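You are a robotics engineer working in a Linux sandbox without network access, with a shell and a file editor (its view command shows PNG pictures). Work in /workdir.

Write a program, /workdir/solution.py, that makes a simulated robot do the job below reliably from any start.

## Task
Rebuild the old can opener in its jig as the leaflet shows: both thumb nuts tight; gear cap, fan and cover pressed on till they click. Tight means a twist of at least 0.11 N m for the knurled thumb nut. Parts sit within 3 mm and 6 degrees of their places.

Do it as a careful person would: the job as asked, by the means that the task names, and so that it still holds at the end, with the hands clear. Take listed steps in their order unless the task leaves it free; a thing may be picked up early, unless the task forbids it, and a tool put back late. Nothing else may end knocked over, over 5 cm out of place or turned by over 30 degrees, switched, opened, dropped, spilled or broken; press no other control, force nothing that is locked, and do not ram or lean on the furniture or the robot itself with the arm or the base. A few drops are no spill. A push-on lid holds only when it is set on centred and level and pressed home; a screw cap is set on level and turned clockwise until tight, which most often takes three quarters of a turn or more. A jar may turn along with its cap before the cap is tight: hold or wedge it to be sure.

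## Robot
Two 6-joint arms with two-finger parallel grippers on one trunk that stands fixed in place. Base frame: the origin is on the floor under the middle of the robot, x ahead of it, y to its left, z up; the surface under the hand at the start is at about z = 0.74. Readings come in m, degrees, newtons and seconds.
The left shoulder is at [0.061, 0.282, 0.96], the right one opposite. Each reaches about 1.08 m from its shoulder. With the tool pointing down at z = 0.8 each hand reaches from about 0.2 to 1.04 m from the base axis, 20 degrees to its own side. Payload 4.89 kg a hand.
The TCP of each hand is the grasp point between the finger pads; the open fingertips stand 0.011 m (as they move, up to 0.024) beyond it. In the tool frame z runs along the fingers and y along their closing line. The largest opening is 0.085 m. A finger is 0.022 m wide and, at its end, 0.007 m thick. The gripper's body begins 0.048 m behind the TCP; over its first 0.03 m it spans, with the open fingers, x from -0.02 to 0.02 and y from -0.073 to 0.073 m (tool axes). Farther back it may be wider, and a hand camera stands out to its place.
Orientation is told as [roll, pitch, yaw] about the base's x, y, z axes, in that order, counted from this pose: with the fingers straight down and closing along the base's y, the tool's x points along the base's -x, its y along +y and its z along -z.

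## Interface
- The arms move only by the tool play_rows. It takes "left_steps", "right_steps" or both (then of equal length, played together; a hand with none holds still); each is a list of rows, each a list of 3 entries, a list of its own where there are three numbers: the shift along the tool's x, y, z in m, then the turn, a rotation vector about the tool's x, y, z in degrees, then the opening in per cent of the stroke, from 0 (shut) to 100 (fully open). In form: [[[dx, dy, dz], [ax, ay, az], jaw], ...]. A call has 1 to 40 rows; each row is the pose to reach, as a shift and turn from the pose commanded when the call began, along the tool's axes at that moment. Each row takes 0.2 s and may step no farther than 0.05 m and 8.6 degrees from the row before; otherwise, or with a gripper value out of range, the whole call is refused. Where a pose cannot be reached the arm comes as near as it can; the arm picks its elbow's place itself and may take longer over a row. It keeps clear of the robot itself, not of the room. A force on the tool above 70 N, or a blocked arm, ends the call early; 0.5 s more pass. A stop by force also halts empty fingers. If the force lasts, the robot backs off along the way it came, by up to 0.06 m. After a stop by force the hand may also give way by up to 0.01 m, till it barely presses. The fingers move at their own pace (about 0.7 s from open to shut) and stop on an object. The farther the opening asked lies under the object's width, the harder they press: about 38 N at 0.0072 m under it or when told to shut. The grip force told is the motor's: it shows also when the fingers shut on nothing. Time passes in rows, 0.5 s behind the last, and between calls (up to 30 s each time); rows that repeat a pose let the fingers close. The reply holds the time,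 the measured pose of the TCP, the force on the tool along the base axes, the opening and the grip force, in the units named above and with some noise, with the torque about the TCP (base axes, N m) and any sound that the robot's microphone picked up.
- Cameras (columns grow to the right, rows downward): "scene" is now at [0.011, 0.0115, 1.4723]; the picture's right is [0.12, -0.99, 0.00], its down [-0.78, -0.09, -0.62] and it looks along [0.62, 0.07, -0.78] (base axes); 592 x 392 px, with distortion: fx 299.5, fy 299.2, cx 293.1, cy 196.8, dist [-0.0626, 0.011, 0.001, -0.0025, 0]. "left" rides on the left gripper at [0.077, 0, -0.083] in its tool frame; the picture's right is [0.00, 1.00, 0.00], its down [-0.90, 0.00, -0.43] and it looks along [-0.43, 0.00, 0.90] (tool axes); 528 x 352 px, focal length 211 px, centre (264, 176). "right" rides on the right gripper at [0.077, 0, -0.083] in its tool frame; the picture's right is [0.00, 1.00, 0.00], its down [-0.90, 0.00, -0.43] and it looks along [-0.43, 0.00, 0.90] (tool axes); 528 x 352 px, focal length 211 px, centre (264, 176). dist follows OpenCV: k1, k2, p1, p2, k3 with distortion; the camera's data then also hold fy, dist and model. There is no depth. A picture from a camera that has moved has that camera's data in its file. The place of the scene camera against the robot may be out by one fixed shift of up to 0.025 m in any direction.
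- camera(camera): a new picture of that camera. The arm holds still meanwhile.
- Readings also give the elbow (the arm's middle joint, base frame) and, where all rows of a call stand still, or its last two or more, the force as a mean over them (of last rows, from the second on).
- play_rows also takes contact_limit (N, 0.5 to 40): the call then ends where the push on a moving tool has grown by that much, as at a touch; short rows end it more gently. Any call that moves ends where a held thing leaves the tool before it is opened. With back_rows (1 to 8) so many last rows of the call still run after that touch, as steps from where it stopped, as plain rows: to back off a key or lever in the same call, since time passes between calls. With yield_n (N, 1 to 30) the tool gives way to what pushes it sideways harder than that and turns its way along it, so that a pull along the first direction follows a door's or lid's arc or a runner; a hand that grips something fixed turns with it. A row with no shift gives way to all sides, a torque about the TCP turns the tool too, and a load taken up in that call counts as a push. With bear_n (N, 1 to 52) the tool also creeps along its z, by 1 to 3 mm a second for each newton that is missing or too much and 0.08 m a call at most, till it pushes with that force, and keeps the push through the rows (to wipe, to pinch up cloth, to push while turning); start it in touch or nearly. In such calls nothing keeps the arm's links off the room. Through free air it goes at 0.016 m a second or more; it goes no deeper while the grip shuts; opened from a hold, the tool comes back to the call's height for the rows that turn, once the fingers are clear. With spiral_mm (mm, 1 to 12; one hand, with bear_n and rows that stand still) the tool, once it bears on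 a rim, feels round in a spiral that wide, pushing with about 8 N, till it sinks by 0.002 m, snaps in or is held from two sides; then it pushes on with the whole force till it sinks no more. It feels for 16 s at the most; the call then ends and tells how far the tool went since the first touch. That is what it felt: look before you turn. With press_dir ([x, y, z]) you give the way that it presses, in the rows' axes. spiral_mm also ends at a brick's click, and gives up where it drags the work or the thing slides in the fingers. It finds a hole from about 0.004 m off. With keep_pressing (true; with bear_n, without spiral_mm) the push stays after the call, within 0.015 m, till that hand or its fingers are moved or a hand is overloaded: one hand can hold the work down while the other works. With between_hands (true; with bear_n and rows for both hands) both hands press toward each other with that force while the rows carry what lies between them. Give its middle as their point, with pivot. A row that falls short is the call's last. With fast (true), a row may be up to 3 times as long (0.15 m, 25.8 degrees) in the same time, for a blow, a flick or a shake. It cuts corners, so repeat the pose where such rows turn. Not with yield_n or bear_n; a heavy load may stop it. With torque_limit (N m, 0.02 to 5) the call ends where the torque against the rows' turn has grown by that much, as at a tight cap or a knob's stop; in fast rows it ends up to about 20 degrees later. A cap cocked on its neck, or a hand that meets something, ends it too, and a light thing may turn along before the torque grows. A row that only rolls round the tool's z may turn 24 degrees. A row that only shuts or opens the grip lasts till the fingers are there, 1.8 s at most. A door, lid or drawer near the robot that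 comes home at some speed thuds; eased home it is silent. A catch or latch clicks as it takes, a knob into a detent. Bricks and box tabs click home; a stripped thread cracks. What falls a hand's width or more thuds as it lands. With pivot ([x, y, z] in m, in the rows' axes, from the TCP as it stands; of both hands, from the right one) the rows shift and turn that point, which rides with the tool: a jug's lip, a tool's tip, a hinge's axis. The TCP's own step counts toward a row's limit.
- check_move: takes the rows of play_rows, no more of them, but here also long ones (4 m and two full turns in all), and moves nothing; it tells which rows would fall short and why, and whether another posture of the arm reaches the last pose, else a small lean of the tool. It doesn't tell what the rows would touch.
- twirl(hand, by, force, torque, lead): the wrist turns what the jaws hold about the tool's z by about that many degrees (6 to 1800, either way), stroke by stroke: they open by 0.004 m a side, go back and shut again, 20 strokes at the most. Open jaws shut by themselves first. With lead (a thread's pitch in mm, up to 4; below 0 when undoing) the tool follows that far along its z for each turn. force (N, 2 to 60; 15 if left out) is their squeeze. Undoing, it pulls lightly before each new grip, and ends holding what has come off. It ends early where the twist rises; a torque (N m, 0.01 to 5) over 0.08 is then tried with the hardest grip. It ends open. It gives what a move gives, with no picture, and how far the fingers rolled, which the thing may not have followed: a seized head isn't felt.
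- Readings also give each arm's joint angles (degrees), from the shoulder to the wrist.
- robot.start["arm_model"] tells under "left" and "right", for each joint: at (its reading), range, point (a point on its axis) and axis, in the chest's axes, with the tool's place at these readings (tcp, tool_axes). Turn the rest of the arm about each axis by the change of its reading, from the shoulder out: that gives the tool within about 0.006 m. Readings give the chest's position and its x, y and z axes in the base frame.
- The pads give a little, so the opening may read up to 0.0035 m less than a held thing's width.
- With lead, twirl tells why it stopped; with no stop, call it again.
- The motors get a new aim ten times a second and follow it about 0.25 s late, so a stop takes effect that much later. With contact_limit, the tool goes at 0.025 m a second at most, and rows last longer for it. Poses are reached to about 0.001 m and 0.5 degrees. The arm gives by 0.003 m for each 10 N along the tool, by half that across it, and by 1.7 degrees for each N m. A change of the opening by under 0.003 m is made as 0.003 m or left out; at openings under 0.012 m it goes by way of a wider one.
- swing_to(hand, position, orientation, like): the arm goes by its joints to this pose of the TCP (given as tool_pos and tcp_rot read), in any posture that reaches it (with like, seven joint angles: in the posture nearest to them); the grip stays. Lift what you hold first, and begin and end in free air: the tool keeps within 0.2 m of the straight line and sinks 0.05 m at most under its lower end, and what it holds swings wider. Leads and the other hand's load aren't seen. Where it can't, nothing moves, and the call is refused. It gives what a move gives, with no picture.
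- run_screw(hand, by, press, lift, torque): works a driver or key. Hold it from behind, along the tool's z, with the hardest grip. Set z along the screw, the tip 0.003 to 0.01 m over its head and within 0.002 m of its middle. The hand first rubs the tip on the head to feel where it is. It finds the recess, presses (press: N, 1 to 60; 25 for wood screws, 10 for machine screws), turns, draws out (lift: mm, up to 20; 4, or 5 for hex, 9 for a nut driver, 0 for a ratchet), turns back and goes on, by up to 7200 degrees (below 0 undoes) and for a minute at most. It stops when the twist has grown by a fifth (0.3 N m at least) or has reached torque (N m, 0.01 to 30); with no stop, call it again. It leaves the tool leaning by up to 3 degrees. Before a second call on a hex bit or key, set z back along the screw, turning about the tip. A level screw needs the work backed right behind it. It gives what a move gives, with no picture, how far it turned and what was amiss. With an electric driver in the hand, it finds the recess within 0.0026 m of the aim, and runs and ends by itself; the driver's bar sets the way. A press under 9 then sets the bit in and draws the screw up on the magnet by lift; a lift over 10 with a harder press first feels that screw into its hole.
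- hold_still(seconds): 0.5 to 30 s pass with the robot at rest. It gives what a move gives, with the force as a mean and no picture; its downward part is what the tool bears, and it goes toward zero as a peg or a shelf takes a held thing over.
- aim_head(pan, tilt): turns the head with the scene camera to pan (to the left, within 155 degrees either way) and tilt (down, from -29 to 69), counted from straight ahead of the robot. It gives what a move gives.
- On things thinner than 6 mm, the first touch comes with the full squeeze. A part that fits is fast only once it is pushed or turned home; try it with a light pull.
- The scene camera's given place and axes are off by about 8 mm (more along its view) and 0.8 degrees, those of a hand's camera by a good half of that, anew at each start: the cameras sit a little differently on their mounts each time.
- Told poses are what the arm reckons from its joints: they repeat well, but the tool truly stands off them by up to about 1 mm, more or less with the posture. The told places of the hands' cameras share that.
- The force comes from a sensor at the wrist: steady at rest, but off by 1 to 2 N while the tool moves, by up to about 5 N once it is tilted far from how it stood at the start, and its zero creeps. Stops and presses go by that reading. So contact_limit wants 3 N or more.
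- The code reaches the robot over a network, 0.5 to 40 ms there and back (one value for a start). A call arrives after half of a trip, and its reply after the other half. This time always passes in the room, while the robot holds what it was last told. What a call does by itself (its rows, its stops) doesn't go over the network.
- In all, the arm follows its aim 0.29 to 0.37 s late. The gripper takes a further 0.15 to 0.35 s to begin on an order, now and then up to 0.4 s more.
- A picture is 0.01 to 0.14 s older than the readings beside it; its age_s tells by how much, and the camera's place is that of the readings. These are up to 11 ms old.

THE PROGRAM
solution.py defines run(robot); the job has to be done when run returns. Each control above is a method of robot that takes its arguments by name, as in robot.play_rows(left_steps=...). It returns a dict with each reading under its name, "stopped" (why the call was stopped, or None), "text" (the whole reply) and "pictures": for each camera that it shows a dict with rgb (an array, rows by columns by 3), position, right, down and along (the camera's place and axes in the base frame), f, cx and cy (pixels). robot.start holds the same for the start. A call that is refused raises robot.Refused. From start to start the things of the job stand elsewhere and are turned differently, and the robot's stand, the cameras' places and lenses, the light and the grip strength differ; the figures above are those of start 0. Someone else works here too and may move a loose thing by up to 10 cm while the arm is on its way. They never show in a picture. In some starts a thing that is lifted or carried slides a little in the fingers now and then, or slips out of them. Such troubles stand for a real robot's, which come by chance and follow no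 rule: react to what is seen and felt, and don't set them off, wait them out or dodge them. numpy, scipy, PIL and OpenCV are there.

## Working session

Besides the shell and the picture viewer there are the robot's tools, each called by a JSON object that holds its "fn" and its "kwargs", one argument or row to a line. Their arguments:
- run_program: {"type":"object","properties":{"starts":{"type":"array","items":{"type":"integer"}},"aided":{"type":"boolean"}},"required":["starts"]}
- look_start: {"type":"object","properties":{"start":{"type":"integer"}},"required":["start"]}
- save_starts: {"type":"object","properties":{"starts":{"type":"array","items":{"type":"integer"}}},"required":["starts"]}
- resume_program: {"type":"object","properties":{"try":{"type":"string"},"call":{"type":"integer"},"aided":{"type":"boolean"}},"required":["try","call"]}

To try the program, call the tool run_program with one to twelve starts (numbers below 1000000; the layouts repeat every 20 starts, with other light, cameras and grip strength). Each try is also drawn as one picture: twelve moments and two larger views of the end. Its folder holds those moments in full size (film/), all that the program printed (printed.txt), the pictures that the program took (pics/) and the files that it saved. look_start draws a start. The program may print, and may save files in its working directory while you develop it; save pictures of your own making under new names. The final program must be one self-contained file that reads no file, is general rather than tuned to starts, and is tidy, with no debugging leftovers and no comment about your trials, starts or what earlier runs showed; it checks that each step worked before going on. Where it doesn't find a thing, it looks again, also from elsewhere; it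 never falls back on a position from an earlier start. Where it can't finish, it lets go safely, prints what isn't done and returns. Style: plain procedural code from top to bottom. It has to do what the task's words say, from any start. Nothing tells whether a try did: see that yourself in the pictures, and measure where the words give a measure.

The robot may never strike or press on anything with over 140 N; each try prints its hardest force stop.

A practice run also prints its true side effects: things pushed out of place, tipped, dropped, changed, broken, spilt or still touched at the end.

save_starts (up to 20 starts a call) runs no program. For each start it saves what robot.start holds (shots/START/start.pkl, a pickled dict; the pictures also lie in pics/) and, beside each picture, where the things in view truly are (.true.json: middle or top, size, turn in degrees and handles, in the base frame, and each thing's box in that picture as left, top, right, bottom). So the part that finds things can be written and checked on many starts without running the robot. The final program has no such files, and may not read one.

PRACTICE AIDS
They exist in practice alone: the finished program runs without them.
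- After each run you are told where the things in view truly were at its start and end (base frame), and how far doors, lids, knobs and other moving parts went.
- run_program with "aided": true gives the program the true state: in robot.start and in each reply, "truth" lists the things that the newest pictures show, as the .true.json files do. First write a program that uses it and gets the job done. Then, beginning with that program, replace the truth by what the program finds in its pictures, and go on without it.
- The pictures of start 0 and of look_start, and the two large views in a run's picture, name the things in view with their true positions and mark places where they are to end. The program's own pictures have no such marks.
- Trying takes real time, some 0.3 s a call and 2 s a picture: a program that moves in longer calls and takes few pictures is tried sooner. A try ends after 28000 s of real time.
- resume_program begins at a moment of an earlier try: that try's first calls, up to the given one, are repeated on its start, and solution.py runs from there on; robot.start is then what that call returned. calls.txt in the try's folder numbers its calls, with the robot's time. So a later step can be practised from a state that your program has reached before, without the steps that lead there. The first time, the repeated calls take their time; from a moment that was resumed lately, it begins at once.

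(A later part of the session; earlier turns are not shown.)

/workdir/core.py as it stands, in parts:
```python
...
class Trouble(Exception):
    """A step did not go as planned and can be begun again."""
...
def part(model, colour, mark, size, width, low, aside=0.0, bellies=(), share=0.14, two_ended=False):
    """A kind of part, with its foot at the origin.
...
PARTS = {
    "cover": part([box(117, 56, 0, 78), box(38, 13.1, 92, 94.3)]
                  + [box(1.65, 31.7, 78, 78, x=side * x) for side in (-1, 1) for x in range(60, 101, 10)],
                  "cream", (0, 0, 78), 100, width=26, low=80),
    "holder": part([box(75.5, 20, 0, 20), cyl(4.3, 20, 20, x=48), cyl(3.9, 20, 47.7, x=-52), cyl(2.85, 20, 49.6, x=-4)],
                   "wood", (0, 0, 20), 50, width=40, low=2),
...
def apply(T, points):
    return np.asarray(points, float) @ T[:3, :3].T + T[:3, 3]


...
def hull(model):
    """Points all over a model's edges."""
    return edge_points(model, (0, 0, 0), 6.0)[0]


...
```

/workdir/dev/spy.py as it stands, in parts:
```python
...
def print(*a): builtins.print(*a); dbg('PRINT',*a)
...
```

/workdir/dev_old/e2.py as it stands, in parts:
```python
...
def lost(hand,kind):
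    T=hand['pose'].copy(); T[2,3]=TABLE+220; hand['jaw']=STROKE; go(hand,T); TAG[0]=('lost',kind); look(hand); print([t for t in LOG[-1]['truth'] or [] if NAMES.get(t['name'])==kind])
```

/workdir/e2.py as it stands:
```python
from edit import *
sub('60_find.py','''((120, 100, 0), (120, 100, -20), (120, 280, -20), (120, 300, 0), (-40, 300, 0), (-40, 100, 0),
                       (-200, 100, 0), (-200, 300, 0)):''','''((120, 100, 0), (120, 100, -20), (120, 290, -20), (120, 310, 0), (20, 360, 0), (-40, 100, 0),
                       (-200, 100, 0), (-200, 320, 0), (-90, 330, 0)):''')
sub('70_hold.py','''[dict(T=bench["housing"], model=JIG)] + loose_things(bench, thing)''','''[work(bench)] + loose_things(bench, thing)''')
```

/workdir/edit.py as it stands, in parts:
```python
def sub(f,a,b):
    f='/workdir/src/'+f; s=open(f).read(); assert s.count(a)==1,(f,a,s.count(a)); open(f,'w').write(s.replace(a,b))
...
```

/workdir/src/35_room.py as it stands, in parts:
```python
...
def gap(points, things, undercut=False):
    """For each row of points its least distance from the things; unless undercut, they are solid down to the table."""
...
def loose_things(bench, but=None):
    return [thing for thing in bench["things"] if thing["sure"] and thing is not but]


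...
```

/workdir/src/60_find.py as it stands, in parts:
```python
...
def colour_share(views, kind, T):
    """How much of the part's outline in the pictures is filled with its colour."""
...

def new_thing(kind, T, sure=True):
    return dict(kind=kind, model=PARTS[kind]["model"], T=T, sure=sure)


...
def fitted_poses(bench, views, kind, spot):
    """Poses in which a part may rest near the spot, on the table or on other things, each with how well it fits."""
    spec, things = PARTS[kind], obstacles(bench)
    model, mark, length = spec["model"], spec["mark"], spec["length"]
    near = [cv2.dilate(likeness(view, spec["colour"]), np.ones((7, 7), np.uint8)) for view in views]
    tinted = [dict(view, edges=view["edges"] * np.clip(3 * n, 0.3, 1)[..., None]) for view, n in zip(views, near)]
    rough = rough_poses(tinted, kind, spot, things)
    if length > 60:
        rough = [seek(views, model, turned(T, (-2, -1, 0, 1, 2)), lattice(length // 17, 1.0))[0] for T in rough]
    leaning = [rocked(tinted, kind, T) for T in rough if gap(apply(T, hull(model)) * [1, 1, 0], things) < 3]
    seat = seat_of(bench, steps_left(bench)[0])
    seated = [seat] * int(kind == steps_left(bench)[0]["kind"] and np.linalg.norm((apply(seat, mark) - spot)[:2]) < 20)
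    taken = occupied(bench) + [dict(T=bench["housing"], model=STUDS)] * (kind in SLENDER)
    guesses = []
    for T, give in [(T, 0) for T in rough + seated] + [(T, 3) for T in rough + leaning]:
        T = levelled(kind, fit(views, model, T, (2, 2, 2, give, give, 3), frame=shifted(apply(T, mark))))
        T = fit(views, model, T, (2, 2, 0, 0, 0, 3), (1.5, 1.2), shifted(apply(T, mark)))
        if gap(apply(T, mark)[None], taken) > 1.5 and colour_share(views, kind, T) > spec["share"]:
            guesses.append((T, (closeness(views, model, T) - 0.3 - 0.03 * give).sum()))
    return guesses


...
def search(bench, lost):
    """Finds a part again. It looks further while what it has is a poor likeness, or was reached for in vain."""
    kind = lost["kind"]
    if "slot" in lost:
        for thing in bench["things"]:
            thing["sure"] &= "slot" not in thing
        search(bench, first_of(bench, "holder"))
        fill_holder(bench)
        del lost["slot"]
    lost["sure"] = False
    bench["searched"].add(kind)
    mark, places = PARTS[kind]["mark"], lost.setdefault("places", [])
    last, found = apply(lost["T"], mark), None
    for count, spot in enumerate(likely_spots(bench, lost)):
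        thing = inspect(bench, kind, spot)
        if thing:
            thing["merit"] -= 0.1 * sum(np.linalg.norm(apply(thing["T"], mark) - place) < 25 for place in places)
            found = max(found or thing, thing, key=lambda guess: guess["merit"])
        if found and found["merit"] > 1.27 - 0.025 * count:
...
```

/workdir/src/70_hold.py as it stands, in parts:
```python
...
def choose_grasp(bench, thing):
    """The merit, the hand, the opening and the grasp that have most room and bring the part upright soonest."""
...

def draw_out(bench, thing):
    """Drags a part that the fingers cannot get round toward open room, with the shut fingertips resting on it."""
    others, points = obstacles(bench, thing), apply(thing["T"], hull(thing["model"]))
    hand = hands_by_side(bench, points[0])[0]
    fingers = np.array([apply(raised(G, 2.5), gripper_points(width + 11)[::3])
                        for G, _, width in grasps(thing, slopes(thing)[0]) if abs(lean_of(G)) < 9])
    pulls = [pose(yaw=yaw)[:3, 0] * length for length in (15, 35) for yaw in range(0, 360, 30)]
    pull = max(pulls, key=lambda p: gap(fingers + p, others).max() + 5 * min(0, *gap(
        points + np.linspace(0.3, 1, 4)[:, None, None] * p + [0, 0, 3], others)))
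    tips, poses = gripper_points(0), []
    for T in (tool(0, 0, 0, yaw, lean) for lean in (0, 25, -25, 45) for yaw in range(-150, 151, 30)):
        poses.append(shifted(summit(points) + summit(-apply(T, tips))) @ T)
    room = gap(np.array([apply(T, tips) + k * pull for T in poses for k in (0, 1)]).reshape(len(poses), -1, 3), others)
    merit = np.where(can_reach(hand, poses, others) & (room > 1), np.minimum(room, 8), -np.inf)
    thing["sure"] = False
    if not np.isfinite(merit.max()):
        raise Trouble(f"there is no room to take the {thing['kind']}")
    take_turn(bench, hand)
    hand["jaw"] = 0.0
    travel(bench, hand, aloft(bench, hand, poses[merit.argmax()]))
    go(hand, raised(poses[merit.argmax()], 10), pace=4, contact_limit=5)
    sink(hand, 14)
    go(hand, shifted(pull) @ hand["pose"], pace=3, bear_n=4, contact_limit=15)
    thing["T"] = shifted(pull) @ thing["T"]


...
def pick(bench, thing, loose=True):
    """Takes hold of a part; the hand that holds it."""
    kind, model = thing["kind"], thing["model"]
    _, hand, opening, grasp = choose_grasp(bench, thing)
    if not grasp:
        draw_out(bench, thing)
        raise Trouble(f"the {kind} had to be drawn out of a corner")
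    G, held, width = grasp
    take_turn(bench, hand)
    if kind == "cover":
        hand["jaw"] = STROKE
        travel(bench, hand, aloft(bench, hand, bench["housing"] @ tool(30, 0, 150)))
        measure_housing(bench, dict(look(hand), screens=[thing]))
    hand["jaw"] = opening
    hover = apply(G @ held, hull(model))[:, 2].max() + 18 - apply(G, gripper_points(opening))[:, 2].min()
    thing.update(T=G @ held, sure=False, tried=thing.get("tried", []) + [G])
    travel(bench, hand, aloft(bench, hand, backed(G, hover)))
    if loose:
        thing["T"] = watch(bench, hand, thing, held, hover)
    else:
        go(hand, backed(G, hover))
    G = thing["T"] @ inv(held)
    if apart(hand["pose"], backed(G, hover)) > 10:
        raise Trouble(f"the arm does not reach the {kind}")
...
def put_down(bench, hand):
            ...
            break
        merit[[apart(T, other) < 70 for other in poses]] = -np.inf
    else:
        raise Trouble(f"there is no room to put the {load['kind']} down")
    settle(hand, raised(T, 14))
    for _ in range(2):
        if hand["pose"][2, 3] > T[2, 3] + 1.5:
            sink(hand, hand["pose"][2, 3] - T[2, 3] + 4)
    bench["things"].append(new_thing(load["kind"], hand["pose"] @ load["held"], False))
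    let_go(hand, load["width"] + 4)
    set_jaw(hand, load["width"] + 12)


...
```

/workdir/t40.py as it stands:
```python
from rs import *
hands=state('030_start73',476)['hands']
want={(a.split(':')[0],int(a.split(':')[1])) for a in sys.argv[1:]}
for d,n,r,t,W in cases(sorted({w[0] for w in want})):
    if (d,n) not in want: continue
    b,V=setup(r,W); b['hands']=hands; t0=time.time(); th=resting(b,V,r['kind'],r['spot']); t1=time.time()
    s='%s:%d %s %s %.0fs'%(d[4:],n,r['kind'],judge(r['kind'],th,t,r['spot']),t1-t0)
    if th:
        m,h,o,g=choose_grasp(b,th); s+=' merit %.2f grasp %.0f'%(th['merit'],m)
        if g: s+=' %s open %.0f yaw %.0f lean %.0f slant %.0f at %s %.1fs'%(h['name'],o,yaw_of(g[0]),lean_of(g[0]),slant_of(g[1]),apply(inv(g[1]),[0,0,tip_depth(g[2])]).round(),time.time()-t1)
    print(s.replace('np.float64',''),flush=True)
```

```bash
cd /workdir && cp -r src src_ctx8a && cat > e3.py <<'EOF'
from edit import *
sub('35_room.py','''    return [thing for thing in bench["things"] if thing["sure"] and thing is not but]''',
'''    """The parts whose places are known, at least roughly."""
    return [thing for thing in bench["things"] if (thing["sure"] or thing["laid"]) and thing is not but]''')
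sub('60_find.py','''def new_thing(kind, T, sure=True):
    return dict(kind=kind, model=PARTS[kind]["model"], T=T, sure=sure)''',
'''def new_thing(kind, T, sure=True, laid=False):
    """A loose part. Unless it is sure it has to be looked for; if it was laid down at T it should be near there."""
    return dict(kind=kind, model=PARTS[kind]["model"], T=T, sure=sure, laid=laid)''')
sub('60_find.py','''    lost["sure"] = False
    bench["searched"]''','''    lost.update(sure=False, laid=False)
    bench["searched"]''')
sub('60_find.py','''        if gap(apply(T, mark)[None], taken) > 1.5 and colour_share(views, kind, T) > spec["share"]:
''','''        threaded = seated and T[2, 2] > 0.99 and np.linalg.norm((T - seat)[:2, 3]) < 2 and T[2, 3] > seat[2, 3] - 2
        if (threaded or gap(apply(T, mark)[None], taken) > 1.5) and colour_share(views, kind, T) > spec["share"]:
''')
sub('70_hold.py','''    bench["things"].append(new_thing(load["kind"], hand["pose"] @ load["held"], False))''',
'''    bench["things"].append(new_thing(load["kind"], hand["pose"] @ load["held"], sure=False, laid=True))''')
sub('70_hold.py','''thing.update(T=G @ held, sure=False, tried''','''thing.update(T=G @ held, sure=False, laid=False, tried''')
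sub('70_hold.py','''    if not grasp:
        draw_out(bench, thing)
''','''    if not grasp:
        neighbour = in_the_way(bench, thing)
        if neighbour:
            pick(bench, neighbour)
            raise Trouble(f"the {neighbour['kind']} had to be moved away from the {kind}")
        draw_out(bench, thing)
''')
sub('70_hold.py','''def draw_out(bench, thing):''','''def in_the_way(bench, thing):
    """A loose part that can be taken, and without which there would be room to take the thing; or None."""
    points = apply(thing["T"], hull(thing["model"]))
    for other in loose_things(bench, thing):
        if other["kind"] != "holder" and gap(points, [other]) < 50 and choose_grasp(bench, other)[3]:
            if choose_grasp(dict(bench, things=loose_things(bench, other)), thing)[3]:
                return other
    return None


def draw_out(bench, thing):''')
EOF
python3 e3.py && python3 mk.py && cat rs.py && grep -n "inspect" runs/032_start110/out.txt | cut -c1-200 | tail -22; grep -n "inspect\|pick" runs/032_start101/out.txt | cut -c1-200 | head
```

```text
from dl import *
def cases(dirs):
    for d in dirs:
        L=pickle.load(open(f'runs/{d}/log.pkl','rb')); last=None
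        for i,v in enumerate(L):
            if 'rest' not in v: continue
            r=v['rest']; k=r['kind']; ts=[true_near(w,k,r['spot']) for w in L[i-2:i+1]]; ts=[t for t in ts if t]
            t=min(ts,key=lambda t:np.linalg.norm(np.array(t['centre'])*1000-r['spot'])) if ts else None
            yield d,v['n'],r,t,L[i-2:i+1]
def setup(r,W):
    b=dict(housing=W[-1]['H'],things=r['things'],done=STEPS[:W[-1]['step']])
    while len(built_shapes(b))>len(r['built']): b['done']=b['done'][:-1]
    for t in b['things']:
        if t['kind'] in PARTS and t['kind']!='holder': t['model']=PARTS[t['kind']]['model']
    scr=[work(b)]+loose_things(b)
    return b,[{**v,**{k:x for k,x in make_view(dict(rgb=v['rgb'],f=1,cx=0,cy=0),v['T']).items() if k in('image','edges')},'screens':scr} for v in W]
def judge(k,res,t,spot):
    dist=np.linalg.norm((np.array(t['centre'])*1000-spot)[:2]) if t else 999
    if not res: return ('MISS' if dist<25 else 'far' if dist<70 else 'neg'),dist,None
    if not t: return 'FALSE',dist,None
    c=apply(res['T'],centre_of(k)); e=np.linalg.norm(c-np.array(t['centre'])*1000); tilt=math.degrees(math.acos(np.clip(res['T'][2,2],-1,1)))
    dt=abs(tilt-t['tilt']); dt=min(dt,abs(180-tilt-t['tilt'])) if PARTS[k]['two_ended'] else dt
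    return ('ok' if e<3 and dt<6 else 'FALSE' if e>25 else 'WRONG'),dist,(round(float(e),1),round(tilt),t['tilt'])
if __name__=='__main__':
    from collections import Counter
    C=Counter(); seen=set()
    for d,n,r,t,W in cases(sys.argv[1:]):
        j=judge(r['kind'],r['result'],t,r['spot']); key=(d,r['kind'],j[0],t and tuple(np.round(np.array(t['centre'])*200)))
        if key in seen: continue
        seen.add(key); C[j[0]]+=1
        if j[0]=='ok' and t['tilt']>5: C[r['kind']+str(t['tilt'])]+=1
        if j[0] not in('ok','neg'): print(d,n,r['kind'],j[0],'dist %.0f'%j[1],j[2],t and (t['tilt'],t['foot_top_z']))
    print(C)
121:#539 t1167 inspect fan spot [39. 42. 32.] -> None TRUE [([-0.0, 1.0, 98.0], 0)]  cpu8
122:#546 t1190 inspect fan spot [  72. -189.    5.] -> None TRUE [([-0.0, 1.0, 98.0], 0)]  cpu1
123:#553 t1206 inspect fan spot [120.  60.  44.] -> None TRUE [([-0.0, 1.0, 98.0], 0)]  cpu2
124:#578 t1244 inspect fan spot [ 213. -102.   58.] -> None TRUE [([-0.0, 1.0, 98.0], 0)]  cpu14
125:#584 t1273 inspect fan spot [ 225. -114.   44.] -> None TRUE [([-0.0, 1.0, 98.0], 0)]  cpu8
126:#590 t1296 inspect fan spot [189. -87.  78.] -> None TRUE [([-0.0, 1.0, 98.0], 0)]  cpu4
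127:#596 t1315 inspect fan spot [ 240. -138.   78.] -> None TRUE [([-0.0, 1.0, 98.0], 0)]  cpu20
128:#620 t1367 inspect fan spot [  66. -438.   22.] -> None TRUE [([-0.0, 1.0, 98.0], 0)]  cpu8
135:#638 t1410 inspect fan spot [ 0. -0. 98.] -> None TRUE [([-0.0, 1.0, 98.0], 0)]  cpu12
136:#663 t1457 inspect fan spot [ 3. 12. 78.] -> None TRUE [([-0.0, 1.0, 98.0], 0)]  cpu12
137:#669 t1483 inspect fan spot [39. 42. 32.] -> None TRUE [([-0.0, 1.0, 98.0], 0)]  cpu23
138:#676 t1521 inspect fan spot [  72. -189.    5.] -> None TRUE [([-0.0, 1.0, 98.0], 0)]  cpu1
139:#683 t1538 inspect fan spot [114.  51.  58.] -> None TRUE [([-0.0, 1.0, 98.0], 0)]  cpu5
140:#707 t1575 inspect fan spot [132.  99.  13.] -> None TRUE [([-0.0, 1.0, 98.0], 0)]  cpu1
141:#713 t1589 inspect fan spot [120. 165.   5.] -> None TRUE [([-0.0, 1.0, 98.0], 0)]  cpu1
142:#719 t1604 inspect fan spot [ 72. 327.   5.] -> None TRUE [([-0.0, 1.0, 98.0], 0)]  cpu1
143:#726 t1620 inspect fan spot [ 39. -45.  13.] -> None TRUE [([-0.0, 1.0, 98.0], 0)]  cpu21
144:#750 t1673 inspect fan spot [  66. -438.   22.] -> None TRUE [([-0.0, 1.0, 98.0], 0)]  cpu16
145:#756 t1702 inspect fan spot [  60. -420.   44.] -> None TRUE [([-0.0, 1.0, 98.0], 0)]  cpu13
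146:#762 t1730 inspect fan spot [ 213. -114.   58.] -> None TRUE [([-0.0, 1.0, 98.0], 0)]  cpu20
147:#768 t1763 inspect fan spot [ -81. -471.   22.] -> None TRUE [([-0.0, 1.0, 98.0], 0)]  cpu15
148:#794 t1817 inspect fan spot [ 213. -102.   58.] -> None TRUE [([-0.0, 1.0, 98.0], 0)]  cpu14
5:#60 t100 pick bush left at [116.31  63.12   0.  ] yaw 0 lean -0 w 17.7 held [ 0.6  0.  33.1]  cpu0
10:#69 t118 inspect bush spot [116.  63.  13.] -> None TRUE [([-241.0, 157.0, 7.0], 0), ([206.0, 73.0, 9.0], 90)]  cpu1
11:#75 t133 inspect bush spot [ 1. 72. 13.] -> None TRUE [([-241.0, 157.0, 7.0], 0), ([206.0, 73.0, 9.0], 90)]  cpu9
12:#99 t174 inspect bush spot [210.  69.  13.] -> m1.13 [204.  70.  17.] tilt 111 TRUE [([-241.0, 157.0, 7.0], 0), ([206.0, 73.0, 9.0], 90)]  cpu7
13:#105 t195 inspect bush spot [192.  72.  32.] -> m1.20 [203.  72.  16.] tilt 110 TRUE [([-241.0, 157.0, 7.0], 0), ([206.0, 73.0, 9.0], 90)]  cpu8
16:#105 t195 pick TROUBLE there is no room to take the bush 
18:#111 t218 inspect bush spot [198.  70.  14.] -> m1.14 [207.  73.  13.] tilt 100 TRUE [([-241.0, 157.0, 7.0], 0), ([206.0, 73.0, 9.0], 90)]  cpu11
19:#117 t243 inspect bush spot [ 1. 72. 14.] -> None TRUE [([-241.0, 157.0, 7.0], 0), ([206.0, 73.0, 9.0], 90)]  cpu9
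20:#141 t284 inspect bush spot [210.  69.  13.] -> m1.21 [206.  72.   9.] tilt 90 TRUE [([-241.0, 157.0, 7.0], 0), ([206.0, 73.0, 9.0], 90)]  cpu9
21:#147 t307 inspect bush spot [192.  72.  32.] -> m1.28 [205.  73.  13.] tilt 69 TRUE [([-241.0, 157.0, 7.0], 0), ([206.0, 73.0, 9.0], 90)]  cpu21
```

```bash
cd /workdir && sed -i "s/    for t in b\['things'\]:/    for t in b['things']:\n        t.setdefault('laid',False)/" rs.py && cat >> t40.py <<'EOF'
    if th and not g:
        b['things'].append(th); t2=time.time(); nb=in_the_way(b,th); print('  in the way:',nb and nb['kind'],'%.1fs'%(time.time()-t2))
EOF
timeout 550 python3 t40.py 032_start110:638 032_start110:663 032_start101:105 032_start101:141 032_start101:147 032_start101:75 032_start101:117
```

```text
start101:75 bush ('neg', (205.10039005326152), None) 9s
start101:105 bush ('WRONG', (13.988426216916773), (7.4, 110, 90)) 8s merit 1.20 grasp -inf
  in the way: cover 0.0s
start101:117 bush ('neg', (205.10039005326152), None) 8s
start101:141 bush ('ok', (5.496604231741899), (0.3, 90, 90)) 8s merit 1.21 grasp -inf
  in the way: cover 0.0s
start101:147 bush ('WRONG', (13.988426216916773), (4.1, 69, 90)) 19s merit 1.28 grasp -inf
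  in the way: cover 0.0s
start110:638 fan ('ok', (0.900163802207149), (1.3, 0, 0)) 9s merit 1.51 grasp 12 left open 49 yaw -0 lean 0 slant -0 at [ 0. -0.  1.] 0.2s
start110:663 fan ('ok', (11.88802221978915), (1.5, 0, 0)) 9s merit 1.42 grasp 12 left open 49 yaw -0 lean 0 slant -0 at [-0.  0.  1.] 0.2s
```

```bash
cd /workdir && cat dev/spy.py dev/plan.py dev/cfg.py mk.py | cut -c1-220
```

```text
import pickle, os, sys, builtins, time as _time
np.set_printoptions(precision=2,suppress=True,linewidth=160)
LOG=[]; ROB=[None]; BENCH=[None]; RESUME=None; HOOK=[None]
OUT=open('out.txt','w')
def dbg(*a): builtins.print(f"#{ROB[0].n} t{ROB[0].last.get('clock',0):.0f}",*a,file=OUT,flush=True)
def print(*a): builtins.print(*a); dbg('PRINT',*a)
def spy(robot):
    class P:
        start=robot.start; Refused=robot.Refused; n=0; last=robot.start
        def __getattr__(s,k):
            f=getattr(robot,k)
            def g(**kw):
                s.n+=1; r=f(**kw)
                if k not in('camera','check_move'): s.last=r
                if k=='camera': s.rgb=r['pictures'][kw['camera']]['rgb']; s.truth=r.get('truth')
                if r.get('stopped') and 'as much as was asked' not in r['stopped']: dbg('STOP',sys._getframe(2).f_code.co_name,r['stopped'][:150])
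                if r.get('heard'): dbg('HEARD',r['heard'])
                return r
            return g
    ROB[0]=P(); return ROB[0]
def _slim(v): return {k:x for k,x in v.items() if k not in('image','edges')}
_look=look
def look(hand):
    v=_look(hand); b=BENCH[0]; v['rgb']=ROB[0].rgb
    LOG.append(dict(_slim(v),tag=sys._getframe(1).f_code.co_name,hand=hand['name'],n=ROB[0].n,truth=ROB[0].truth,load=hand['load'] and dict(hand['load'],held=hand['load']['held'].copy()),H=b and b['housing'].copy(),step=
    return v
_seek=seek
def seek(views,model,poses,*a,**k):
    T,sc=_seek(views,model,poses,*a,**k); who=sys._getframe(1).f_code.co_name
    if who in('pick','is_home','get_bearings','measure_housing') or who=='check_hold' and not a: SC.append('%s%.2f'%(who[0],sc))
    return T,sc
SC=[]
def _rel(T): return apply(inv(BENCH[0]['housing']),T[:3,3])
def _trace(name,fmt):
    f=globals()[name]
    def g(*a,**k):
        t0=_time.process_time()
        try: r=f(*a,**k)
        except Trouble as e: dbg(name,'TROUBLE',e,' '.join(SC)); SC.clear(); raise
        s=fmt(r,*a)
        if s is not None: dbg(name,s,' '.join(SC),'cpu%.0f'%(_time.process_time()-t0)); SC.clear()
        return r
    globals()[name]=g
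def _foot(hand): return _rel(hand['pose']@hand['load']['held'])
_trace('calibrate',lambda r,*a:f"{r[0][:3,3]} yaw {yaw_of(r[0]):.2f} res {r[1]:.2f}")
_trace('take_stock',lambda r,b,v:'unsure %s'%[t['kind'] for t in b['things'] if not t['sure']])
_trace("pick",lambda h,b,t:f"{t['kind']} {h['name']} at {_rel(t['T'])} yaw {yaw_of(h['pose']):.0f} lean {lean_of(h['pose']):.0f} w {h['width']:.1f} held {h['load']['held'][:3,3]}")
_trace('insert',lambda r,b,h,t:f"foot {_foot(h)} w {h['width']:.1f} H {b['housing'][:2,3]} {yaw_of(b['housing']):.1f}")
_trace('sink',lambda r,h,d:(SC.append('s%.1f%s'%(_foot(h)[2],'' if not h['stopped'] else np.array(ROB[0].last[h['name']+'_ft_force']))) if h['load'] else None))
_trace('press',lambda r,h:f"{r} z {h['pose'][2,3]-TABLE:.1f}")
_trace('screw',lambda r,*a:f"{r}")
_trace('is_home',lambda r,*a:f"{r}")
_trace('put_down',lambda r,b,h:f"{_rel(b['things'][-1]['T'])} up {b['things'][-1]['T'][2,2]:.2f}")
NAMES={'bronze bush':'bush','thick drive shaft':'shaft','thin idler pin':'pin','large drive gear':'gear','red idler gear':'idler','motor rotor':'rotor','brass spacer':'spacer','motor stator':'stator','bearing bridge':'br
def _mid(k,T): p=hull(PARTS[k]['model']); return apply(inv(BENCH[0]['housing'])@T,(p.min(0)+p.max(0))/2).round()
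def _truth(k): return [(apply(inv(BENCH[0]['housing']),np.array(t['centre'])*1000).round().tolist(),t['tilt']) for t in ROB[0].truth or [] if NAMES.get(t['name'])==k]
_trace('inspect',lambda r,b,k,s:f"{k} spot {apply(inv(b['housing']),s).round()} -> "+(f"m{r['merit']:.2f} {_mid(k,r['T'])} tilt {math.degrees(math.acos(np.clip(r['T'][2,2],-1,1))):.0f}" if r else 'None')+f" TRUE {_truth(
_resting=resting
def resting(bench,views,kind,spot):
    r=_resting(bench,views,kind,spot)
    LOG[-1]['rest']=dict(kind=kind,spot=spot,things=[dict(t) for t in bench['things']],result=r and dict(r),built=built_shapes(bench)); return r
_trace('search',lambda r,*a:f"{r}")
_play=play
def play(hand,rows,jaws=None,**o):
    if HOOK[0]: HOOK[0](hand,rows,jaws,o)
    _play(hand,rows,jaws,**o); who=sys._getframe(1).f_code.co_name
    if who in('regrip','screw'): SC.append('%s%.3f'%(who[0],hand['twist']))
    if who=='go' and sys._getframe(2).f_code.co_name in('pick','draw_out','put_down') and 'contact_limit' in o and hand['stopped']: SC.append('TOUCH z%.1f lean%.0f F%s'%(hand['pose'][2,3]-TABLE,lean_of(hand['pose']),np.a
    if 'spiral_mm' in o: SC.append('SPIRAL')
    if who=='press': SC.append('F%s M%.2f'%(np.array(ROB[0].last[hand['name']+'_ft_force']).round(),hand['twist']))
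_check_hold=check_hold
def check_hold(hand,view,closely):
    h=hand['load']['held'].copy(); _check_hold(hand,view,closely); d=hand['load']['held'][:3,3]-h[:3,3]
    if np.linalg.norm(d)>1.5: SC.append('SLID%s'%d.round(1))
_get_bearings=get_bearings
def get_bearings(bench,hand):
    BENCH[0]=bench; _get_bearings(bench,hand)
_do_step=do_step; LAST=[None]
def do_step(bench,task):
    BENCH[0]=bench
    if not os.path.exists('first.pkl'): pickle.dump({h['name']:[_slim(v) for v in h['first_views']] for h in bench['hands']},open('first.pkl','wb'))
    S=dict(bench,hands=[{k:x for k,x in h.items() if k not in('robot','first_views')} for h in bench['hands']])
    if LAST[0] is not task: pickle.dump(S,open(f'state_{ROB[0].n}.pkl','wb')); dbg('=== step',STEPS.index(task),task['kind'])
    LAST[0]=task
    return _do_step(bench,task)
_run=run
def run(robot):
    robot=spy(robot)
    try:
        if not RESUME: return _run(robot)
        d,n=RESUME[:2]; bench=pickle.load(open(f'/workdir/runs/{d}/state_{n}.pkl','rb')); first=pickle.load(open(f'/workdir/runs/{d}/first.pkl','rb')); robot.n=n
        for h in bench['hands']:
            h['robot']=robot; h['first_views']=[{**v,**{k:x for k,x in make_view(dict(rgb=v['rgb'],f=1,cx=0,cy=0),v['T']).items() if k in('image','edges')}} for v in first[h['name']]]
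        for t in bench['things']:
            if t['kind']!='holder': t['model']=PARTS[t['kind']]['model']
        bench.setdefault('searched',set())
        for _ in range(60):
            if len(bench['done'])>=RESUME[2]: break
            try: do_step(bench,steps_left(bench)[0])
            except Trouble as e: print(e)
        free_hands(bench)
    finally: pickle.dump(LOG,open('log.pkl','wb'))
import random
START=int(os.getcwd().split('start')[-1]); RNG=random.Random(START*7+int(os.getcwd().split('/')[-1][:3])); DROPS={}; ARM=[None]; TRIES={}
PLAN={}; SKIP_SCREW=True
def _step(): return STEPS.index(steps_left(BENCH[0])[0])
_trace('draw_out',lambda r,b,t:f"{t['kind']} to {_mid(t['kind'],t['T'])}")
_insert2=insert
def insert(bench,hand,task):
    i=STEPS.index(task)
    if DROPS.get(i,0)<PLAN.get(START,{}).get(i,0): DROPS[i]=DROPS.get(i,0)+1; TRIES[i]=0; ARM[0]=task
    _insert2(bench,hand,task)
_play3=play
def play(hand,rows,jaws=None,**o):
    if not ARM[0]: return _play3(hand,rows,jaws,**o)
    task=ARM[0]; ARM[0]=None; seat=seat_of(BENCH[0],task)[:2,3]; L=PARTS[task['kind']]['length']
    d=np.array([np.linalg.norm((hand['pose']@T)[:2,3]-seat) for T in rows]); want=RNG.uniform(5,90+L/2)
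    top=int(np.argmax([(hand['pose']@T)[2,3] for T in rows])); k=max(int(np.argmax(d<=want)) if (d<=want).any() else len(d)-1,top)
    k=RNG.randint(top-2,top+3); k=min(k,len(rows)-2); jaw=hand['jaw']; load=hand['load']; hand['load']=None; rows=rows[:k+4]
    wide=min(STROKE,load['width']+10); _play3(hand,rows,[jaw]*k+[wide]*(len(rows)-k))
    hand['jaw']=wide; go(hand,raised(hand['pose'],45)); set_jaw(hand,jaw); hand['load']=load
    dbg('DROP',task['kind'],'want %.0f d %.0f'%(want,d[min(k,len(d)-1)]),'w %.0f'%hand['width']); raise Trouble('test drop')
_screw2=screw
def screw(bench,hand,task): return True if START in PLAN else _screw2(bench,hand,task)
_likely=likely_spots
def likely_spots(bench,lost):
    for k,s in zip(range(14),_likely(bench,lost)): yield s
_do_step3=do_step
def do_step(bench,task):
    i=STEPS.index(task); TRIES[i]=TRIES.get(i,0)+1
    try:
        if TRIES[i]>9: raise Defeat('too many tries')
        _do_step3(bench,task)
    except Defeat as e:
        dbg('GAVE UP',task['kind'],e); free_hands(bench); bench['done'].append(task)
    except Trouble as e: print(e)
def rebuild(bench):
    for hand in bench["hands"]: get_bearings(bench, hand)
    take_stock(bench, [view for hand in bench["hands"] for view in hand["first_views"]])
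    while steps_left(bench) and ROB[0].last.get('clock',0)<LIMIT: do_step(bench,steps_left(bench)[0])
LIMIT=1900
PLAN={101:{0:1,2:2,3:2,5:2},104:{4:2,6:3,8:2},110:{12:2,14:3,17:2},115:{2:1,7:2,11:2,17:2}}
import glob,sys
src=''.join(open(f).read() for f in sorted(glob.glob('src/*.py')))
open('core.py','w').write(src)
open('solution.py','w').write(src.rstrip('\n')+'\n'+''.join('\n\n'+open(f).read() for f in sys.argv[1:]))
```

```bash
cd /workdir && python3 mk.py && awk 'length>120{print FILENAME": "FNR}' solution.py; python3 - <<'EOF'
import ast,re
s=open('/workdir/solution.py').read(); t=ast.parse(s)
names=[n.name for n in t.body if isinstance(n,(ast.FunctionDef,ast.ClassDef))]+[x.id for n in t.body if isinstance(n,ast.Assign) for x in n.targets]
for n in names:
    if len(re.findall(r'\b%s\b'%n,s))<2: print('unused',n)
for f in ast.walk(t):
    if isinstance(f,ast.FunctionDef):
        st={n.id for n in ast.walk(f) if isinstance(n,ast.Name) and isinstance(n.ctx,ast.Store)}|{a.arg for a in f.args.args}
        ld={n.id for n in ast.walk(f) if isinstance(n,ast.Name) and isinstance(n.ctx,ast.Load)}
        if st-ld-{'_'}: print(f.name,st-ld)
print(len(s.splitlines()))
EOF
python3 mk.py dev/spy.py
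```

```text
1520
```

{"fn": "run_program", "kwargs": {
  "starts": [20,27,33,38]
}}

```text
start 20: the program ran to its end; ended at 1176 s after 542 calls; force stops 0; side effects: none; picture: runs/033_start20/film.png
truly, at the start (base frame, m): bronze bush middle [0.53, 0.192, 0.747], turned -29.0 degrees; bronze bush middle [0.734, 0.187, 0.747], turned -144.0 degrees; thick drive shaft middle [0.629, 0.287, 0.766], turned -89.0 degrees; thin idler pin middle [0.63, 0.239, 0.767], turned -89.0 degrees; large drive gear middle [0.51, 0.435, 0.749], turned -142.0 degrees; red idler gear middle [0.764, 0.02, 0.753], turned -6.0 degrees; motor rotor middle [0.501, -0.059, 0.782], turned -151.0 degrees; brass spacer middle [0.355, -0.057, 0.75], turned -99.0 degrees; brass spacer middle [0.723, -0.199, 0.75], turned 170.0 degrees; motor stator middle [0.759, -0.101, 0.755], turned -165.0 degrees; bearing bridge middle [0.683, -0.386, 0.744], turned 166.0 degrees; micro switch block middle [0.534, -0.195, 0.751], turned 165.0 degrees; iron foot weight middle [0.767, 0.091, 0.756], turned -115.0 degrees; gear retaining cap middle [0.489, 0.036, 0.745], turned 119.0 degrees; knurled thumb nut middle [0.769, -0.182, 0.745], turned 112.0 degrees; knurled thumb nut middle [0.585, -0.221, 0.745], turned -119.0 degrees
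truly, at the end (base frame, m): can opener cover middle [0.609, -0.001, 0.818], turned 90.0 degrees; shaft holder middle [0.63, 0.235, 0.75], turned -89.0 degrees; knurled bonnet nut middle [0.55, -0.495, 0.748], turned -90.0 degrees; knurled bonnet nut middle [0.62, -0.495, 0.748], turned -90.0 degrees; blue cartridge middle [0.55, -0.565, 0.774], turned -90.0 degrees; domed spout nut middle [0.7, -0.46, 0.753], turned -90.0 degrees; red cartridge middle [0.55, -0.62, 0.774], turned -90.0 degrees; acrylic knob middle [0.695, -0.53, 0.756], turned -90.0 degrees; cartridge holder middle [0.55, -0.62, 0.746], turned -90.0 degrees; rubber valve seat middle [0.63, -0.615, 0.746], turned -90.0 degrees; can opener shell middle [0.609, 0.007, 0.794], turned -90.0 degrees; spray diverter middle [0.55, -0.675, 0.761], turned -90.0 degrees; acrylic knob middle [0.777, -0.53, 0.756], turned -90.0 degrees
The bush is in its place.
The bush is in its place.
The shaft is in its place.
Trying again, as the pin does not lie still.
The pin is in its place.
Trying again, as the gear slipped out of the fingers.
The gear is in its place.
The cap has clicked home.
The idler is in its place.
The rotor is in its place.
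Trying again, as the spacer slipped out of the fingers.
The spacer is in its place.
The spacer is in its place.
The stator is in its place.
The bridge is in its place.
The nut has taken a twist of 0.18 N m.
The nut is in its place.
The nut has taken a twist of 0.19 N m.
The nut is in its place.
The fan has clicked home.
The switch is in its place.
The weight is in its place.
The cover has clicked home.
The can opener is rebuilt.

start 27: the program ran to its end; ended at 1076 s after 505 calls; force stops 0; side effects: none; picture: runs/033_start27/film.png
truly, at the start (base frame, m): bronze bush middle [0.84, 0.172, 0.747], turned -118.0 degrees; bronze bush middle [0.663, 0.171, 0.747], turned 38.0 degrees; thick drive shaft middle [0.766, 0.319, 0.766], turned -93.0 degrees; thin idler pin middle [0.764, 0.272, 0.767], turned -93.0 degrees; large drive gear middle [0.915, 0.092, 0.749], turned -95.0 degrees; red idler gear middle [0.681, 0.423, 0.753], turned 46.0 degrees; motor rotor middle [0.845, -0.009, 0.785], turned 88.0 degrees; brass spacer middle [0.536, -0.248, 0.75], turned -24.0 degrees; brass spacer middle [0.593, 0.008, 0.75], turned -113.0 degrees; motor stator middle [0.631, -0.164, 0.755], turned 82.0 degrees; bearing bridge middle [0.784, -0.29, 0.744], turned -145.0 degrees; micro switch block middle [0.898, -0.084, 0.751], turned -116.0 degrees; iron foot weight middle [0.592, 0.101, 0.756], turned 55.0 degrees; gear retaining cap middle [0.633, 0.027, 0.745], turned 31.0 degrees; knurled thumb nut middle [0.796, -0.215, 0.745], turned 15.0 degrees; knurled thumb nut middle [0.903, -0.349, 0.745], turned -161.0 degrees
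truly, at the end (base frame, m): can opener cover middle [0.759, 0.001, 0.818], turned 90.0 degrees; knurled bonnet nut middle [0.7, -0.495, 0.748], turned -90.0 degrees; shaft holder middle [0.764, 0.268, 0.75], turned -93.0 degrees; blue cartridge middle [0.7, -0.565, 0.774], turned -90.0 degrees; knurled bonnet nut middle [0.77, -0.495, 0.748], turned -90.0 degrees; red cartridge middle [0.7, -0.62, 0.774], turned -90.0 degrees
The bush is in its place.
The bush is in its place.
The shaft is in its place.
The pin is in its place.
The gear is in its place.
The cap has clicked home.
The idler is in its place.
The rotor is in its place.
The spacer is in its place.
The spacer is in its place.
The stator is in its place.
The bridge is in its place.
The nut has taken a twist of 0.23 N m.
The nut is in its place.
Trying again, as the nut slipped out of the fingers.
The nut has taken a twist of 0.18 N m.
The nut is in its place.
The fan has clicked home.
The switch is in its place.
The weight is in its place.
Trying again, as the cover slipped out of the fingers.
The cover has clicked home.
The can opener is rebuilt.

start 33: the program ran to its end; ended at 842 s after 388 calls; force stops 0; side effects: none; picture: runs/033_start33/film.png
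truly, at the start (base frame, m): bronze bush middle [0.625, 0.408, 0.747], turned 43.0 degrees; bronze bush middle [0.708, 0.419, 0.747], turned 127.0 degrees; thick drive shaft middle [0.611, 0.346, 0.766], turned -88.0 degrees; thin idler pin middle [0.613, 0.298, 0.767], turned -88.0 degrees; large drive gear middle [0.693, 0.259, 0.749], turned -73.0 degrees; red idler gear middle [0.485, 0.405, 0.753], turned -76.0 degrees; motor rotor middle [0.519, 0.165, 0.782], turned 30.0 degrees; brass spacer middle [0.738, -0.115, 0.75], turned -70.0 degrees; brass spacer middle [0.372, -0.304, 0.75], turned -162.0 degrees; motor stator middle [0.445, 0.028, 0.755], turned -31.0 degrees; bearing bridge middle [0.676, -0.222, 0.744], turned 103.0 degrees; micro switch block middle [0.793, -0.177, 0.751], turned 48.0 degrees; iron foot weight middle [0.73, 0.162, 0.756], turned 175.0 degrees; gear retaining cap middle [0.547, 0.251, 0.745], turned 67.0 degrees; knurled thumb nut middle [0.526, -0.297, 0.745], turned -108.0 degrees; knurled thumb nut middle [0.623, -0.388, 0.745], turned 139.0 degrees
truly, at the end (base frame, m): can opener cover middle [0.609, 0.05, 0.818], turned 90.0 degrees; shaft holder middle [0.613, 0.294, 0.75], turned -88.0 degrees; knurled bonnet nut middle [0.55, -0.445, 0.748], turned -90.0 degrees; knurled bonnet nut middle [0.62, -0.445, 0.748], turned -90.0 degrees; blue cartridge middle [0.55, -0.515, 0.774], turned -90.0 degrees; domed spout nut middle [0.7, -0.41, 0.753], turned -90.0 degrees; red cartridge middle [0.55, -0.57, 0.774], turned -90.0 degrees; acrylic knob middle [0.695, -0.48, 0.756], turned -90.0 degrees; cartridge holder middle [0.55, -0.57, 0.746], turned -90.0 degrees; rubber valve seat middle [0.63, -0.565, 0.746],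 turned -90.0 degrees; can opener shell middle [0.609, 0.058, 0.794], turned -90.0 degrees; spray diverter middle [0.55, -0.625, 0.761], turned -90.0 degrees; acrylic knob middle [0.777, -0.48, 0.756], turned -90.0 degrees
The bush is in its place.
The bush is in its place.
The shaft is in its place.
The pin is in its place.
The gear is in its place.
The cap has clicked home.
The idler is in its place.
The rotor is in its place.
The spacer is in its place.
The spacer is in its place.
The stator is in its place.
The bridge is in its place.
The nut has taken a twist of 0.17 N m.
The nut is in its place.
The nut has taken a twist of 0.20 N m.
The nut is in its place.
The fan has clicked home.
The switch is in its place.
The weight is in its place.
The cover has clicked home.
The can opener is rebuilt.

start 38: the program ran to its end; ended at 884 s after 406 calls; force stops 0; side effects: none; picture: runs/033_start38/film.png
truly, at the start (base frame, m): bronze bush middle [0.517, 0.115, 0.747], turned 45.0 degrees; bronze bush middle [0.6, 0.441, 0.747], turned 96.0 degrees; thick drive shaft middle [0.629, 0.38, 0.766], turned -104.0 degrees; thin idler pin middle [0.617, 0.333, 0.767], turned -104.0 degrees; large drive gear middle [0.483, 0.302, 0.749], turned -116.0 degrees; red idler gear middle [0.764, 0.432, 0.753], turned -162.0 degrees; motor rotor middle [0.867, 0.154, 0.782], turned 140.0 degrees; brass spacer middle [0.751, -0.116, 0.75], turned 99.0 degrees; brass spacer middle [0.604, -0.276, 0.75], turned 177.0 degrees; motor stator middle [0.469, -0.022, 0.755], turned -74.0 degrees; bearing bridge middle [0.797, -0.009, 0.744], turned -99.0 degrees; micro switch block middle [0.641, -0.37, 0.751], turned 154.0 degrees; iron foot weight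 middle [0.736, 0.265, 0.756], turned -7.0 degrees; gear retaining cap middle [0.813, 0.317, 0.745], turned 50.0 degrees; knurled thumb nut middle [0.508, -0.137, 0.745], turned -83.0 degrees; knurled thumb nut middle [0.736, -0.343, 0.745], turned -100.0 degrees
truly, at the end (base frame, m): can opener cover middle [0.661, 0.05, 0.818], turned 90.0 degrees; shaft holder middle [0.616, 0.329, 0.75], turned -104.0 degrees; knurled bonnet nut middle [0.6, -0.445, 0.748], turned -90.0 degrees; blue cartridge middle [0.6, -0.515, 0.774], turned -90.0 degrees; knurled bonnet nut middle [0.67, -0.445, 0.748], turned -90.0 degrees; domed spout nut middle [0.75, -0.41, 0.753], turned -90.0 degrees; red cartridge middle [0.6, -0.57, 0.774], turned -90.0 degrees; cartridge holder middle [0.6, -0.57, 0.746], turned -90.0 degrees; acrylic knob middle [0.745, -0.48, 0.756], turned -90.0 degrees; rubber valve seat middle [0.68, -0.565, 0.746], turned -90.0 degrees; spray diverter middle [0.6, -0.625, 0.761], turned -90.0 degrees
The bush is in its place.
The bush is in its place.
The shaft is in its place.
The pin is in its place.
The gear is in its place.
The cap has clicked home.
The idler is in its place.
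The rotor is in its place.
The spacer is in its place.
The spacer is in its place.
The stator is in its place.
The bridge is in its place.
Trying again, as the nut slipped out of the fingers.
The nut has taken a twist of 0.19 N m.
The nut is in its place.
The nut has taken a twist of 0.22 N m.
The nut is in its place.
The fan has clicked home.
The switch is in its place.
The weight is in its place.
The cover has clicked home.
The can opener is rebuilt.
```

View /workdir/runs/033_start27/film.png

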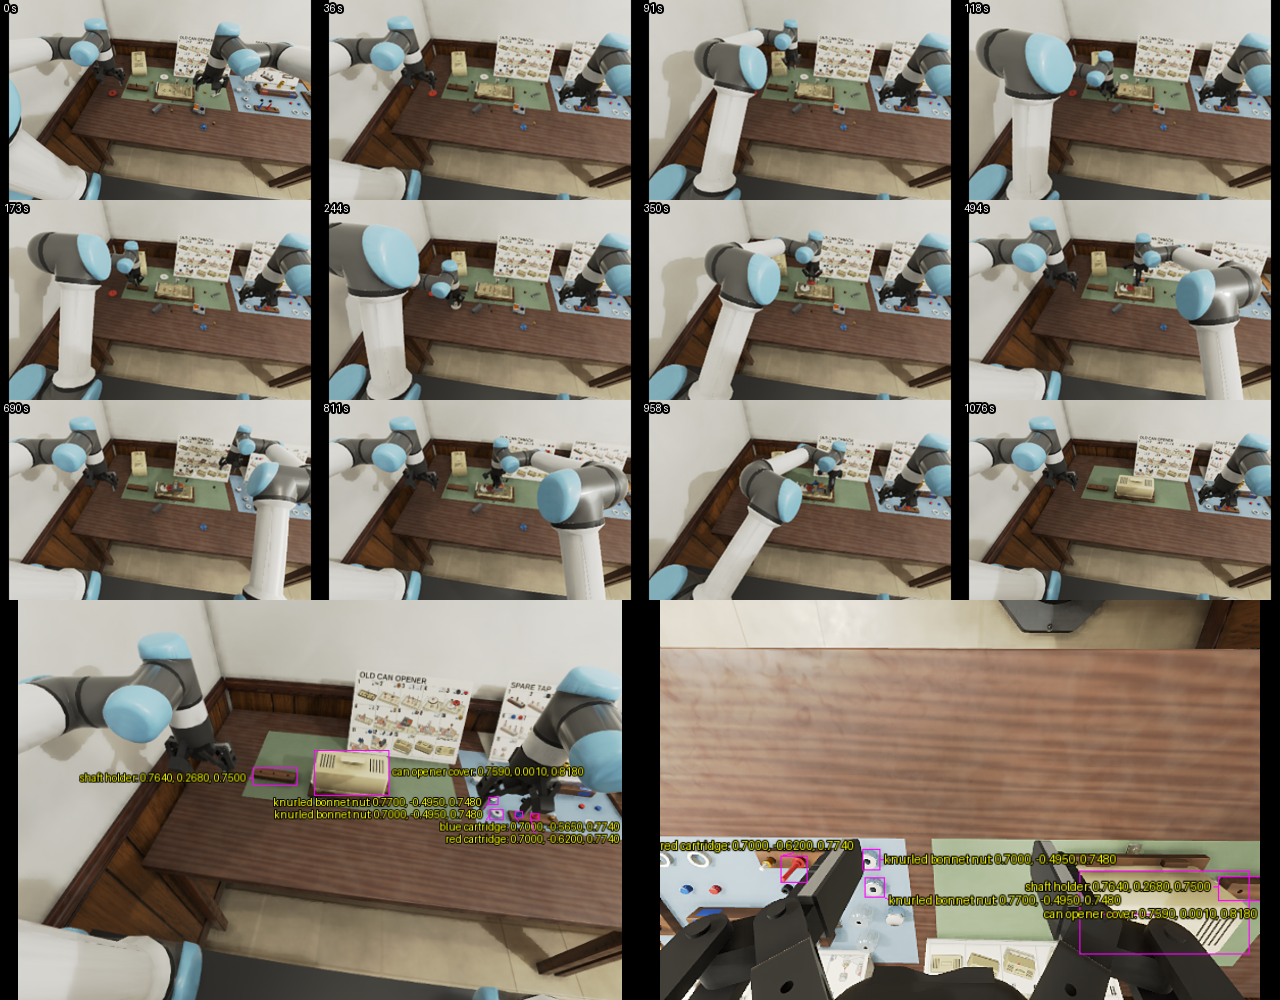

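```bash
cd /workdir; ls runs/033_start27 | grep -v state_; ls runs/033_start27/film; ls runs/033_start27/pics | tail -8; grep -n "HEARD\|TROUBLE\|SLID\|SPIRAL\|STOP" runs/033_start{20,27,33,38}/out.txt | grep -v "STOP sink\|STOP go" | cut -c6-190
```

```text
calls.txt
film
film.png
first.pkl
log.pkl
out.txt
pics
printed.txt
solution.py
00_0s.png
01_36s.png
02_91s.png
03_118s.png
04_173s.png
05_244s.png
06_350s.png
07_494s.png
08_690s.png
09_811s.png
10_958s.png
11_1076s.png
541_left.json
541_left.png
543_left.json
543_left.png
547_left.json
547_left.png
558_left.json
558_left.png
033_start20/out.txt:20:#111 t184 pick TROUBLE the pin does not lie still 
033_start20/out.txt:36:#165 t305 STOP play stopped in row 9 (left hand): the held thing left the tool; the commanded pose is now the measured one
033_start20/out.txt:37:#165 t305 insert TROUBLE the gear slipped out of the fingers 
033_start20/out.txt:48:#200 t372 HEARD snap
033_start20/out.txt:64:#240 t449 STOP play stopped in row 15 (right hand): the held thing left the tool; the commanded pose is now the measured one
033_start20/out.txt:65:#240 t449 HEARD thud
033_start20/out.txt:66:#240 t449 insert TROUBLE the spacer slipped out of the fingers 
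033_start20/out.txt:81:#326 t640 insert foot [30.25  0.57 41.24] w 11.5 H [610.16  -0.13] 0.1 SLID[-0.  -0.   5.3] m0.78 s41.2 cpu0
033_start20/out.txt:116:#479 t1036 HEARD snap
033_start20/out.txt:127:#517 t1122 STOP play stopped in row 3 (left hand): it sank and bears again, or is held from two sides; the commanded pose is now the measured one
033_start20/out.txt:128:#517 t1122 insert foot [ -0.44 -97.27  16.03] w 76.0 H [608.95  -1.03] -0.0 m0.80 s25.9[ 0.3  0.6 -0.2] s25.9[0.5 0.5 0.6] m0.79 s25.5[ 0.9  0.6 -0.1] s25.5[0.9 
033_start20/out.txt:134:#537 t1166 HEARD snap
033_start27/out.txt:16:#94 t159 insert foot [ 0.15 71.8  19.14] w 8.1 H [759.69  -0.26] -0.1 SLID[-0. -0. -3.] m0.79 s19.1[0.  0.4 0.4] cpu0
033_start27/out.txt:36:#157 t284 HEARD snap
033_start27/out.txt:83:#327 t682 STOP play stopped in row 13 (right hand): the held thing left the tool; the commanded pose is now the measured one
033_start27/out.txt:84:#327 t682 HEARD thud
033_start27/out.txt:85:#327 t682 insert TROUBLE the nut slipped out of the fingers 
033_start27/out.txt:100:#423 t905 HEARD snap
033_start27/out.txt:116:#472 t1001 STOP play stopped in row 22 (left hand): the held thing left the tool; the commanded pose is now the measured one
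033_start27/out.txt:117:#472 t1001 HEARD thud
033_start27/out.txt:118:#472 t1001 put_down TROUBLE the cover slipped out of the fingers 
033_start27/out.txt:125:#500 t1067 HEARD snap
033_start33/out.txt:32:#141 t252 HEARD snap
033_start33/out.txt:83:#334 t730 HEARD snap
033_start33/out.txt:100:#383 t831 HEARD snap
033_start38/out.txt:32:#136 t244 HEARD snap
033_start38/out.txt:68:#237 t448 STOP play stopped in row 10 (right hand): the held thing left the tool; the commanded pose is now the measured one
033_start38/out.txt:69:#237 t448 HEARD thud
033_start38/out.txt:70:#237 t448 insert TROUBLE the nut slipped out of the fingers 
033_start38/out.txt:91:#349 t769 HEARD snap
033_start38/out.txt:108:#401 t874 HEARD snap
```

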